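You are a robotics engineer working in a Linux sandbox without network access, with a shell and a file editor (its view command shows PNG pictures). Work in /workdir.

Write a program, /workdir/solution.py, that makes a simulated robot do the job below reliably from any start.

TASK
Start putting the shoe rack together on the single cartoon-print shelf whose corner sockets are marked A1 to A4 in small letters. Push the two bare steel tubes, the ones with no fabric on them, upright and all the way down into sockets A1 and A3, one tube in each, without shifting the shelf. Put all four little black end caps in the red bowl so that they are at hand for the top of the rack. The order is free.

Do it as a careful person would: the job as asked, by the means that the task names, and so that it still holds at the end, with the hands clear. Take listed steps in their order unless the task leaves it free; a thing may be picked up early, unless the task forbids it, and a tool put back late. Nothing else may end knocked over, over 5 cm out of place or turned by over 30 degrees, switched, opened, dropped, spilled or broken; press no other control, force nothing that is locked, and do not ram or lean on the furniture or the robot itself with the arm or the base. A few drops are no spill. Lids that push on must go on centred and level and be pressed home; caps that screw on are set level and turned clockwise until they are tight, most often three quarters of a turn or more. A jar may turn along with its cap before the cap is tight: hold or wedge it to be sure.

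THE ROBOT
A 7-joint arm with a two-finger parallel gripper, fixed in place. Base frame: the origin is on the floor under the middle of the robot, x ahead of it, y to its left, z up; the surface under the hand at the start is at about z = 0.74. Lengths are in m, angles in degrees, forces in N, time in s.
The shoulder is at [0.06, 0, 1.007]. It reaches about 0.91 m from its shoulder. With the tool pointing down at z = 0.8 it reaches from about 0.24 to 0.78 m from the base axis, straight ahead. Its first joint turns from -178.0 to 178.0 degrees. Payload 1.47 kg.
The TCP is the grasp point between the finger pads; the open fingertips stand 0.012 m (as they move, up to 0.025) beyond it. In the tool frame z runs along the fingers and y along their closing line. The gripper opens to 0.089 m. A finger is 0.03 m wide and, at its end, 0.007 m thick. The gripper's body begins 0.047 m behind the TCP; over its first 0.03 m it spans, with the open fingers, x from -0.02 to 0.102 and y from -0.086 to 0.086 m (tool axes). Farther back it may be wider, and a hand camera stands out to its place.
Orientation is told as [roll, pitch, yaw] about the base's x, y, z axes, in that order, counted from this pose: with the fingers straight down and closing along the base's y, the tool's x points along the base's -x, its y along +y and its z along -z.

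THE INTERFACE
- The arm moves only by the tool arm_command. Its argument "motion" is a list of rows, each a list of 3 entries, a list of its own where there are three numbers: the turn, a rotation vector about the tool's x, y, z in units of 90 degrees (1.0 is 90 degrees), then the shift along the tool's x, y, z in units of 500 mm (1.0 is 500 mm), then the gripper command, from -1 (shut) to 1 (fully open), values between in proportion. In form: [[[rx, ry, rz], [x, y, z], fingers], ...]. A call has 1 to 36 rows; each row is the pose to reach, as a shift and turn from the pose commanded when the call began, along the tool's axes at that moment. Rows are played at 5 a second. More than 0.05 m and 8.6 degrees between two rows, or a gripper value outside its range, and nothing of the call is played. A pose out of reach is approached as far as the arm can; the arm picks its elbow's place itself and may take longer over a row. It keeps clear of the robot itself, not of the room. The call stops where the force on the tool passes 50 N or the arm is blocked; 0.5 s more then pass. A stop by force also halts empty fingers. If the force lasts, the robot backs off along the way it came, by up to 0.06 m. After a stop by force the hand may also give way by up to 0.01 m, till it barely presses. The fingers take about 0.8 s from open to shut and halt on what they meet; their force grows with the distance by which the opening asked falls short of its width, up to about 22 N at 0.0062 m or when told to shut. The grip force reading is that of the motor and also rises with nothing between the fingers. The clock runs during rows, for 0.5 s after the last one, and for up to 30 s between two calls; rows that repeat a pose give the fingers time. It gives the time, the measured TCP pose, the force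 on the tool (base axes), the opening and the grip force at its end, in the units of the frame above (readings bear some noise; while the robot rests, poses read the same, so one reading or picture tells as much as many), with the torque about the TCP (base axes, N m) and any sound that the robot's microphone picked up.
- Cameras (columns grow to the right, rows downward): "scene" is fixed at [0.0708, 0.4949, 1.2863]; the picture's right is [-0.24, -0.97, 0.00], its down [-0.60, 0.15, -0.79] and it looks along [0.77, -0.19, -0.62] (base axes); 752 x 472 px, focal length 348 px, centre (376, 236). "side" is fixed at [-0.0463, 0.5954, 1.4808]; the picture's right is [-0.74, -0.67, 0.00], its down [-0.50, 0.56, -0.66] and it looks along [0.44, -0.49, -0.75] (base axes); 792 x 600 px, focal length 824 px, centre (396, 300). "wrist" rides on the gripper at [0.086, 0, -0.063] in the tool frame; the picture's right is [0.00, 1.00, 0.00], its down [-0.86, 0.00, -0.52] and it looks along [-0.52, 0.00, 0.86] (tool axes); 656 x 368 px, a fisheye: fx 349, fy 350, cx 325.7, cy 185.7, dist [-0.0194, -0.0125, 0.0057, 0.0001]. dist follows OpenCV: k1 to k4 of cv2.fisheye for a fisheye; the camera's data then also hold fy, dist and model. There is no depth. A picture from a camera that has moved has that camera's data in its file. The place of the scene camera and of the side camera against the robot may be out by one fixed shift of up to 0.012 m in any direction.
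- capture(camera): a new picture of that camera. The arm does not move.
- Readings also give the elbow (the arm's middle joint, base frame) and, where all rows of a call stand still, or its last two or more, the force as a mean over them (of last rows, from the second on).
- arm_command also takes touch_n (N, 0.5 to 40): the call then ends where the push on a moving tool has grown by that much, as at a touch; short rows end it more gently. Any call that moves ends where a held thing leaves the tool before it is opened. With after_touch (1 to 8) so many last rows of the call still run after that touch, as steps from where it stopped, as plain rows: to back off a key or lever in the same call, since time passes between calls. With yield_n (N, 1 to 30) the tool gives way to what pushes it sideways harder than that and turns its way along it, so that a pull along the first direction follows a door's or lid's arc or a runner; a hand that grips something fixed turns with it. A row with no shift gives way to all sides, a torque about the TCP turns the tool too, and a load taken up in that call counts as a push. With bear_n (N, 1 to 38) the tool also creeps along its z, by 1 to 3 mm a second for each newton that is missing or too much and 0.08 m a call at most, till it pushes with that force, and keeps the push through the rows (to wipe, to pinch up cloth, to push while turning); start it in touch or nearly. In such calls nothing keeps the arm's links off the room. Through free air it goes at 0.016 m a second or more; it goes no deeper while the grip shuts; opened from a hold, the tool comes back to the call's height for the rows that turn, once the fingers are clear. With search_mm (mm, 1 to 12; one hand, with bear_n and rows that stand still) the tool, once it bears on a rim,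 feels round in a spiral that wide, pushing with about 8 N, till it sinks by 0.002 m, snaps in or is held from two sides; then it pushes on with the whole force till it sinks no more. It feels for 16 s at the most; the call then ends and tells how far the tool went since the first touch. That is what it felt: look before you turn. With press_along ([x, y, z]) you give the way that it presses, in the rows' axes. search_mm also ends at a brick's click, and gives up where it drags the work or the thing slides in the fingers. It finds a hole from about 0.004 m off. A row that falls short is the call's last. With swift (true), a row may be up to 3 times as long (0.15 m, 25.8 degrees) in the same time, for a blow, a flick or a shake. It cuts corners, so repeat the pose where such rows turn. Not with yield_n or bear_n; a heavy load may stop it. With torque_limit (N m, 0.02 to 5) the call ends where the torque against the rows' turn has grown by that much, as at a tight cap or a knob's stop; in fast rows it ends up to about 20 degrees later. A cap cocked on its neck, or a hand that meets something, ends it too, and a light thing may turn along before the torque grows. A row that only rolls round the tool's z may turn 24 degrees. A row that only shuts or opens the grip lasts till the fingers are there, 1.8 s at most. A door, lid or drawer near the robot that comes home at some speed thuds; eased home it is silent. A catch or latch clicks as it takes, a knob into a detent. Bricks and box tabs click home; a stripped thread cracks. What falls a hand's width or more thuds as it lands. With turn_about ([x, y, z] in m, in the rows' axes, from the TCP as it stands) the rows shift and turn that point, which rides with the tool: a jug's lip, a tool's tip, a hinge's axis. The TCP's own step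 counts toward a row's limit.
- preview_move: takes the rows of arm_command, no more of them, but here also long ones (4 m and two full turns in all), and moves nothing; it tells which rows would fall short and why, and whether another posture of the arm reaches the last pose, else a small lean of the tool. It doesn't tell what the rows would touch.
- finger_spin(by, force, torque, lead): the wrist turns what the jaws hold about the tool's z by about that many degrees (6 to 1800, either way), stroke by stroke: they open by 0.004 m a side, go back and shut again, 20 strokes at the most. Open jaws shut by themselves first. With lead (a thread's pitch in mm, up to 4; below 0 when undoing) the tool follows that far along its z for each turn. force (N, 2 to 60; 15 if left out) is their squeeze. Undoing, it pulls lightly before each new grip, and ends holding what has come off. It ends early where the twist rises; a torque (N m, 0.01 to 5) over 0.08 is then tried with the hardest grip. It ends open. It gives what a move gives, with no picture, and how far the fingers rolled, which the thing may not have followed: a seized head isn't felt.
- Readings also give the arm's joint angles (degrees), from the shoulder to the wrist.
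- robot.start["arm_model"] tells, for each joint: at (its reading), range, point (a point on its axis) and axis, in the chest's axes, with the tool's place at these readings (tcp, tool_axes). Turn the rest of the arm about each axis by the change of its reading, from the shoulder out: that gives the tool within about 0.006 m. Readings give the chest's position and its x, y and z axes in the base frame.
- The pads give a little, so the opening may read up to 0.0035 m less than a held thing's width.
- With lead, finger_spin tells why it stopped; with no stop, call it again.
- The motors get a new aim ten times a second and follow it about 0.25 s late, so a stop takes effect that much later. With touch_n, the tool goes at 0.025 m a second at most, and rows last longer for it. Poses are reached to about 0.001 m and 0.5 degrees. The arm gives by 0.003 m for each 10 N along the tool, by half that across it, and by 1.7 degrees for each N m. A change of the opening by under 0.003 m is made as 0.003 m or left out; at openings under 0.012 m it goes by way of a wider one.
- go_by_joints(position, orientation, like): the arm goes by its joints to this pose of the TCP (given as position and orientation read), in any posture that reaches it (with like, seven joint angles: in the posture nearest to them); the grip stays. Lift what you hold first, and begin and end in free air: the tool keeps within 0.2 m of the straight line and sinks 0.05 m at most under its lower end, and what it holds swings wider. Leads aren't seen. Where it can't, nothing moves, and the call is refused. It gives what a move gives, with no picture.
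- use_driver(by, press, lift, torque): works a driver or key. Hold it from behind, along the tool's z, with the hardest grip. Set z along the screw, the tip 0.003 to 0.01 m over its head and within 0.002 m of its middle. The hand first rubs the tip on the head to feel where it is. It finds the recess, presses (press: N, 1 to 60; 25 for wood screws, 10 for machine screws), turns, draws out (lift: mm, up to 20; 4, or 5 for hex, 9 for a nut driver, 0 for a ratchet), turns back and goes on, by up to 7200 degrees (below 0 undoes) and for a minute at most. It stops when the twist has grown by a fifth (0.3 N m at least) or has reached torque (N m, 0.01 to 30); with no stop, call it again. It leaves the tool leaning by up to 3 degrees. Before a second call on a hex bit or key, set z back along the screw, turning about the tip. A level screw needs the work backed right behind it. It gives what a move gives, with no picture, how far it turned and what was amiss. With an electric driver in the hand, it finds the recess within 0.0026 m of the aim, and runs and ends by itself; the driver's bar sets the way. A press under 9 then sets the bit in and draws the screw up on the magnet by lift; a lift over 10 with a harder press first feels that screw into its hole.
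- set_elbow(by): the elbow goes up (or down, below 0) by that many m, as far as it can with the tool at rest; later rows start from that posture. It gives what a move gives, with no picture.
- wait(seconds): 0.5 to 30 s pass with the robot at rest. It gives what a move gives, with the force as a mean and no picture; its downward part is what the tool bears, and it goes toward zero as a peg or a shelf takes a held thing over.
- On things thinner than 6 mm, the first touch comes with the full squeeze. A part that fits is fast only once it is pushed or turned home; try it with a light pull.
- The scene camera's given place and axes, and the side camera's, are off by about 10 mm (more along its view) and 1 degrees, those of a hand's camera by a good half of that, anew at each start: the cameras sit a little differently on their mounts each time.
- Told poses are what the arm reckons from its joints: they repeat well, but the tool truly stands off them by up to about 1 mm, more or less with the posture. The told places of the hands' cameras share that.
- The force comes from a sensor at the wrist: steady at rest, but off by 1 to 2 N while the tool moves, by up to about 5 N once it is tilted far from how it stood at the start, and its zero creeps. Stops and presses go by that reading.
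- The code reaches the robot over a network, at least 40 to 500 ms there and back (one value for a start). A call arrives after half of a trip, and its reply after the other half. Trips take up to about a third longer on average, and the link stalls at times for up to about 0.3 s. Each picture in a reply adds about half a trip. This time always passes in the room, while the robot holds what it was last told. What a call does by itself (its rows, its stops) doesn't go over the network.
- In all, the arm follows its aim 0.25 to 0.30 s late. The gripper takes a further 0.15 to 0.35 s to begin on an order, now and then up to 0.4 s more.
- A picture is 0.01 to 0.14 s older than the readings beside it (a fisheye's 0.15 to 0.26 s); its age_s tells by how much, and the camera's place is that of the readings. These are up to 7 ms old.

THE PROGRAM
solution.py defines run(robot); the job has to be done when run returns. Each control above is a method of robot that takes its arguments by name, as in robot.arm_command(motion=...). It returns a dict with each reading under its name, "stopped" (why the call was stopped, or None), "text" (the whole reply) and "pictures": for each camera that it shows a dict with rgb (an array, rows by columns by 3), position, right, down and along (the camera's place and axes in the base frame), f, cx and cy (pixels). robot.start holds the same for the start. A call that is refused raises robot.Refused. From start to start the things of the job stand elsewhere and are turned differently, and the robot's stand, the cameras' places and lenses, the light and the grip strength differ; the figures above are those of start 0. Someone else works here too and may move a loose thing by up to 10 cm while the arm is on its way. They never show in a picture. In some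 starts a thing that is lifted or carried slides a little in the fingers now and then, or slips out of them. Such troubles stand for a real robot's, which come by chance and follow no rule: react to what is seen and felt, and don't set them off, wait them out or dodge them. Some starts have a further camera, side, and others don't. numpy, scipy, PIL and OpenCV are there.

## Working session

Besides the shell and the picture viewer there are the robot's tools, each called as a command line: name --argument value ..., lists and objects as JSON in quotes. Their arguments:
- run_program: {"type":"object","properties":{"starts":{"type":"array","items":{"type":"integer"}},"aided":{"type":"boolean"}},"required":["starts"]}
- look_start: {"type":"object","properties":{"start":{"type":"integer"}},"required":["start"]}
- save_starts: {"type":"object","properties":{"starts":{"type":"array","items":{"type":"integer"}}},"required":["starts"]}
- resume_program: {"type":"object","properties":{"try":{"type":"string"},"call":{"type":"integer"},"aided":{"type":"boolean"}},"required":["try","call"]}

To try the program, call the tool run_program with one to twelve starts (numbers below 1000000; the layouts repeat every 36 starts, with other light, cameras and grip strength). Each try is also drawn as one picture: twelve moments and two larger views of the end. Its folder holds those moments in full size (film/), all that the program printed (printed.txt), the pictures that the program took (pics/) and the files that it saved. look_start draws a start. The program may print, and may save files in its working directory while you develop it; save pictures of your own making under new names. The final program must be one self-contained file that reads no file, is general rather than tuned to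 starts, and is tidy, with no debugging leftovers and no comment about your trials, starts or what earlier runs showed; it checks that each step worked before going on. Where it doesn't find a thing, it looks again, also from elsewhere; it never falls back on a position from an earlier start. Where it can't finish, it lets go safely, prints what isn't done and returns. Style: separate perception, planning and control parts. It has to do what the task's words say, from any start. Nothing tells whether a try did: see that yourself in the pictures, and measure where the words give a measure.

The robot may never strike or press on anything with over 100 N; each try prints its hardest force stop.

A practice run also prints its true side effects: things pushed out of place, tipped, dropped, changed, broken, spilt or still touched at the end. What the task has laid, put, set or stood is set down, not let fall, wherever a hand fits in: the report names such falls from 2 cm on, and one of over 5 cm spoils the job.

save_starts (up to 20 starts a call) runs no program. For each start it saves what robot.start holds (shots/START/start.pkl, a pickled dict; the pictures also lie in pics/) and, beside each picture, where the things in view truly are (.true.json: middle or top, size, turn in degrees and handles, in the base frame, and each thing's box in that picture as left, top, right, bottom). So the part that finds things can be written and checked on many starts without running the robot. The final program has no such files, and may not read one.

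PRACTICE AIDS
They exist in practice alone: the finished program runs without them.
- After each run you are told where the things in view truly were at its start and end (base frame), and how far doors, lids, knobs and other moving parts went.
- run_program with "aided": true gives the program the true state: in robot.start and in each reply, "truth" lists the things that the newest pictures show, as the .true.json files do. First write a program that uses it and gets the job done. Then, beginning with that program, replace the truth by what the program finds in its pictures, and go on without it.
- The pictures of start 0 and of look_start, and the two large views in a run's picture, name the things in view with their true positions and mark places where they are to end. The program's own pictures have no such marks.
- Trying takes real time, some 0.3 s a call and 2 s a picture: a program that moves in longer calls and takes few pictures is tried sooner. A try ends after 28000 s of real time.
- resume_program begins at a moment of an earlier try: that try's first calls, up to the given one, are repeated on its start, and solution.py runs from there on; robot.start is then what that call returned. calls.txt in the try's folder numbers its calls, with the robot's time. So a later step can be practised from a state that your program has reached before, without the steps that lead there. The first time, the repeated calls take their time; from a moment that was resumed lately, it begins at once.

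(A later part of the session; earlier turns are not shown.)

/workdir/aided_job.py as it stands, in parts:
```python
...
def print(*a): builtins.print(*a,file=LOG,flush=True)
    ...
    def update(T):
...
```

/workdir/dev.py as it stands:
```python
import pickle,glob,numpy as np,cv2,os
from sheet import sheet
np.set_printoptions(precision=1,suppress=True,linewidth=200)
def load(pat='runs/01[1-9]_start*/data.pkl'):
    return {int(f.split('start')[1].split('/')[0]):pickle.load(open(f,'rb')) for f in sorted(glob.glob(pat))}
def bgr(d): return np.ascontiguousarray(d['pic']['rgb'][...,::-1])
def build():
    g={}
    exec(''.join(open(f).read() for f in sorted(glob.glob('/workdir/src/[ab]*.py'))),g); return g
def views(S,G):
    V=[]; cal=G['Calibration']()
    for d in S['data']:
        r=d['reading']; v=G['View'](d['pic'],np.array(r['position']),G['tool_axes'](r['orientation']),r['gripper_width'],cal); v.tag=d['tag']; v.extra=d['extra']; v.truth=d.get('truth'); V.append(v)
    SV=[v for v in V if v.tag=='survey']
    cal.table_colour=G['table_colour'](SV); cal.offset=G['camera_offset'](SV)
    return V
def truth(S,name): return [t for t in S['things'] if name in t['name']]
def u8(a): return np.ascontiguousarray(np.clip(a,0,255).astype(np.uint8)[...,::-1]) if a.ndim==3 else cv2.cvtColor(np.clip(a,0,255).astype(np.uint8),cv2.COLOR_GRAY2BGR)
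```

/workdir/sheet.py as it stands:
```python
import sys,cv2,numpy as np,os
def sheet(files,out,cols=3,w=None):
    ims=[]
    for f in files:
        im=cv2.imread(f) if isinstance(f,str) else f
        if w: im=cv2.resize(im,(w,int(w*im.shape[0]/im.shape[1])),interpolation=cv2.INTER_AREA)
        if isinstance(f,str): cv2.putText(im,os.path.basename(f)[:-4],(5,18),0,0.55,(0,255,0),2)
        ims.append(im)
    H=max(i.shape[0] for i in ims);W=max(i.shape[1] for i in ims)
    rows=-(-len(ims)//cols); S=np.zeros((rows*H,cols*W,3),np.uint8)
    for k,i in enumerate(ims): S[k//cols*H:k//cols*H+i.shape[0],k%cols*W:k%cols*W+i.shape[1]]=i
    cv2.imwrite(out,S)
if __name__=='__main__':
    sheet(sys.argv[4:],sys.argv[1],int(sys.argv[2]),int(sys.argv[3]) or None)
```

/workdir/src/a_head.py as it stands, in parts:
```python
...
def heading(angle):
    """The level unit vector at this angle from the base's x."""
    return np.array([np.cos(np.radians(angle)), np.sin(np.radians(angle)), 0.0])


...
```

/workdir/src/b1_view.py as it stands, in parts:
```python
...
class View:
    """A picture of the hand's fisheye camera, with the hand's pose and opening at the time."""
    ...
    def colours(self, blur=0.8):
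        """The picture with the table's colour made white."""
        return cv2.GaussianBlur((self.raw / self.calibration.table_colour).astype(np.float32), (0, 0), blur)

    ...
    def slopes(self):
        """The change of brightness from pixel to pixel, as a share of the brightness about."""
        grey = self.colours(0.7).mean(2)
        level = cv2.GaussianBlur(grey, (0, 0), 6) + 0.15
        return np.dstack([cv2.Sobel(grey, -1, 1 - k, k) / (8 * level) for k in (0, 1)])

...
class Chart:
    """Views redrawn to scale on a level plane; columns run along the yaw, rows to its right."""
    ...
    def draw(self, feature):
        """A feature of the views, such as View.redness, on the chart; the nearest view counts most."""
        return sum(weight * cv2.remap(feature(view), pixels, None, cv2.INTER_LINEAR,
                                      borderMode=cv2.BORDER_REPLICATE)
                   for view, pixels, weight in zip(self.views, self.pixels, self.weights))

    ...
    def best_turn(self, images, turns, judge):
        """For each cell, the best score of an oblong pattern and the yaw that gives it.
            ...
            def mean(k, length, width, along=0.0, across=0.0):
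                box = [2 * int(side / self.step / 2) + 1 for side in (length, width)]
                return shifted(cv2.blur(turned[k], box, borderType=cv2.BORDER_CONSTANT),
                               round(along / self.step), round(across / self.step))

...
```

View /workdir/view/a.png

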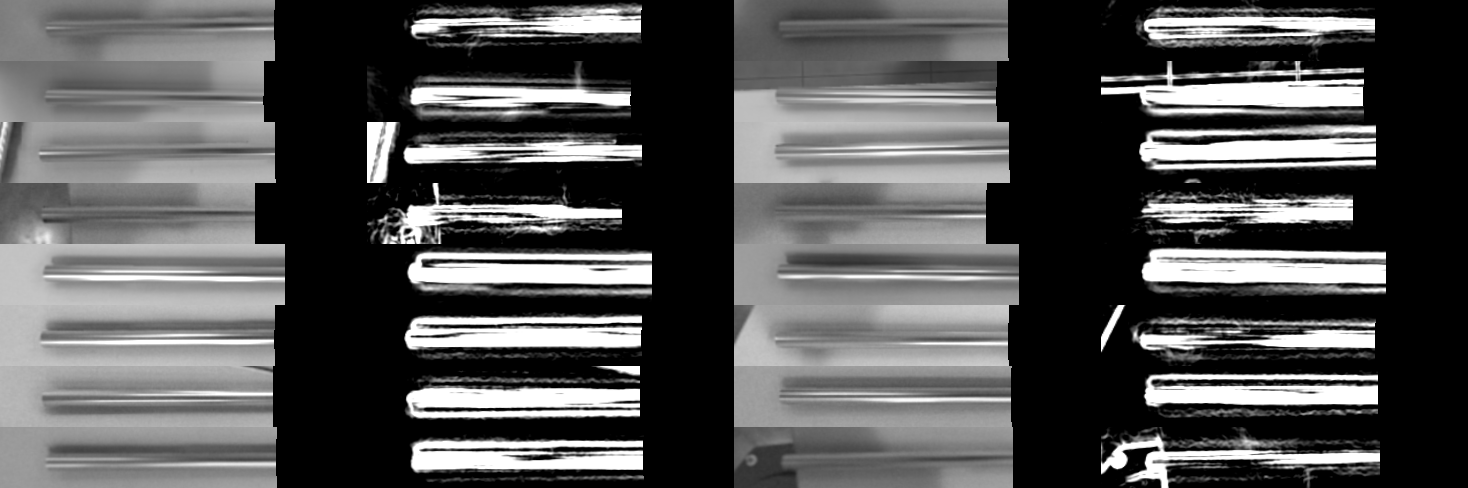

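```bash
cd /workdir; cat > /tmp/t.py <<'E'
import sys; sys.path.insert(0,'/workdir')
from dev import *
G=build(); globals().update(G); D=load(); ims=[]
def fine(sig,lo,hi):
    def f(v):
        grey=v.colours(sig).mean(2); level=cv2.GaussianBlur(grey,(0,0),6)+.15
        a=cv2.GaussianBlur(np.abs(cv2.Laplacian(grey,-1))/level,(0,0),1.0); g=np.percentile(a,25)
        return np.clip((a-1.5*g)/(a+hi),0,1).astype(np.float32)
    return f
def slope(hi):
    def f(v):
        a=np.linalg.norm(v.slopes(),axis=2); return (a/(a+hi)).astype(np.float32)
    return f
F={'rough':View.roughness,'lap.8':fine(.8,0,.01),'lap1.1':fine(1.1,0,.008),'slope':slope(.04)}
R={k:[] for k in F}
for s,S in D.items():
    for v in views(S,G):
        if v.tag[:4]!='tube': continue
        p,y=v.extra; y=y if heading(y)@(v.eye-v.hand_p)<0 else y+180
        tip=p-.0825*heading(y)
        C=Chart([v],tip,(.16,.035),.0007,y)
        for k,f in F.items():
            def judge(mean):
                L=.11
                body=mean(0,L,.0105,L/2); fl=[mean(0,L,.005,L/2,k*.008) for k in(-1,1)]
                return body-np.mean(fl,0)+.4*(mean(0,.015,.0105,.0075)-mean(0,.015,.0105,-.0075))
            sc,yw=C.best_turn([C.draw(f)],np.arange(-6,6.1,.5),judge)
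            sc=sc*(np.linalg.norm(C.places-tip,axis=2)<.025); c=np.unravel_index(sc.argmax(),sc.shape)
            t=C.places[c]; g=t+.09*heading(yw[c])-(tip+.09*heading(y))
            R[k].append((sc[c],(t-tip)@heading(y)*1e3,g@heading(y+90)*1e3,yw[c]-y))
        if v.tag=='tubehover': ims.append(np.hstack([u8(C.draw(f)*255)[25:-25,200:] for f in (F['lap.8'],F['lap1.1'],F['slope'])]))
for k in R:
    a=np.array(R[k])
    for h in (0,1): print(k,'hover low'.split()[h],'score',a[h::2,0].min().round(2),np.median(a[h::2,0]).round(2),'along',a[h::2,1].round().astype(int),'lat',a[h::2,2],'yaw',abs(a[h::2,3]).max())
sheet(ims,'view/a.png',2)
E
python3 /tmp/t.py
```

```text
rough hover score 0.65 0.86 along [-1 -1 -1 -4  0 -4 -4  0 -3 -3 -4 -4 -3 -1 -1  1] lat [ 2.1  2.2 -2.1 -0.5  0.2  1.6 -0.  -0.1  0.   0.6 -1.4 -3.5 -0.7  0.7 -2.1 -1.4] yaw 1.0
rough low score 0.61 0.88 along [-1  4 -2 -4 -1 -4 -4 -4 -3 -2 -5 -5 -4 -1 -1 -8] lat [ 1.5  2.4 -2.9  0.   2.5  2.3 -0.7  0.   0.5  1.3 -1.4 -2.9 -0.7 -0.1 -1.4 -0.6] yaw 6.0
lap.8 hover score 0.43 0.68 along [-1 -2 -1 -4 -4 -4 -3 -3 -3 -3 -4 -4 -3 -1 -1  2] lat [ 3.7  3.  -2.8 -1.  -0.6  2.3  0.1  1.4 -0.8 -0.1 -2.1 -2.7 -0.  -0.1 -2.8 -0.7] yaw 2.5
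lap.8 low score 0.44 0.65 along [-1 -2 -3 -4 -5 -5 -4 -4 -3 -3 -5 -4 -3 -1 -1 -8] lat [ 0.8  1.7 -2.9  3.6  1.7  3.1  0.2  0.7  1.4  1.4 -0.7 -2.1 -1.4  0.7 -1.3  0.2] yaw 5.0
lap1.1 hover score 0.49 0.68 along [-1 -2 -1 -4 -4 -5 -3 -2 -3 -3 -4 -4 -3 -1 -1  2] lat [ 2.8  2.9 -2.8 -0.1  1.   2.3  0.1  1.4 -0.7 -0.9 -2.1 -2.7  0.7 -0.  -2.8  0.1] yaw 3.5
lap1.1 low score 0.47 0.67 along [-1 -3 -3 -4 -4 -5 -5 -4 -3 -3 -5 -4 -4 -1 -1 -8] lat [ 2.3  2.4 -2.9  3.7  1.7  2.2  0.1  0.7  1.4  0.7 -0.7 -2.1 -1.4  0.7 -0.4  0.2] yaw 5.5
slope hover score 0.26 0.37 along [-1 -1 -1 -4 -1 -4 -3 -2 -3 -2 -4 -4 -3 -1 -1  0] lat [ 2.1  8.5 -2.8  0.4  0.2  1.6  0.1 -0.1 -0.1  0.6 -1.4 -3.4 -0.7  0.7 -2.1 -1.3] yaw 2.5
slope low score 0.24 0.38 along [-1 -1 -2 -4  0 -4 -4 -4 -3 -3 -5 -5 -4 -1 -1 -8] lat [ 1.6  7.8 -3.7  0.3  2.5  2.3 -0.7  0.   1.4  1.2 -1.4 -2.1  0.1 -0.  -1.4 -0.6] yaw 2.5
```

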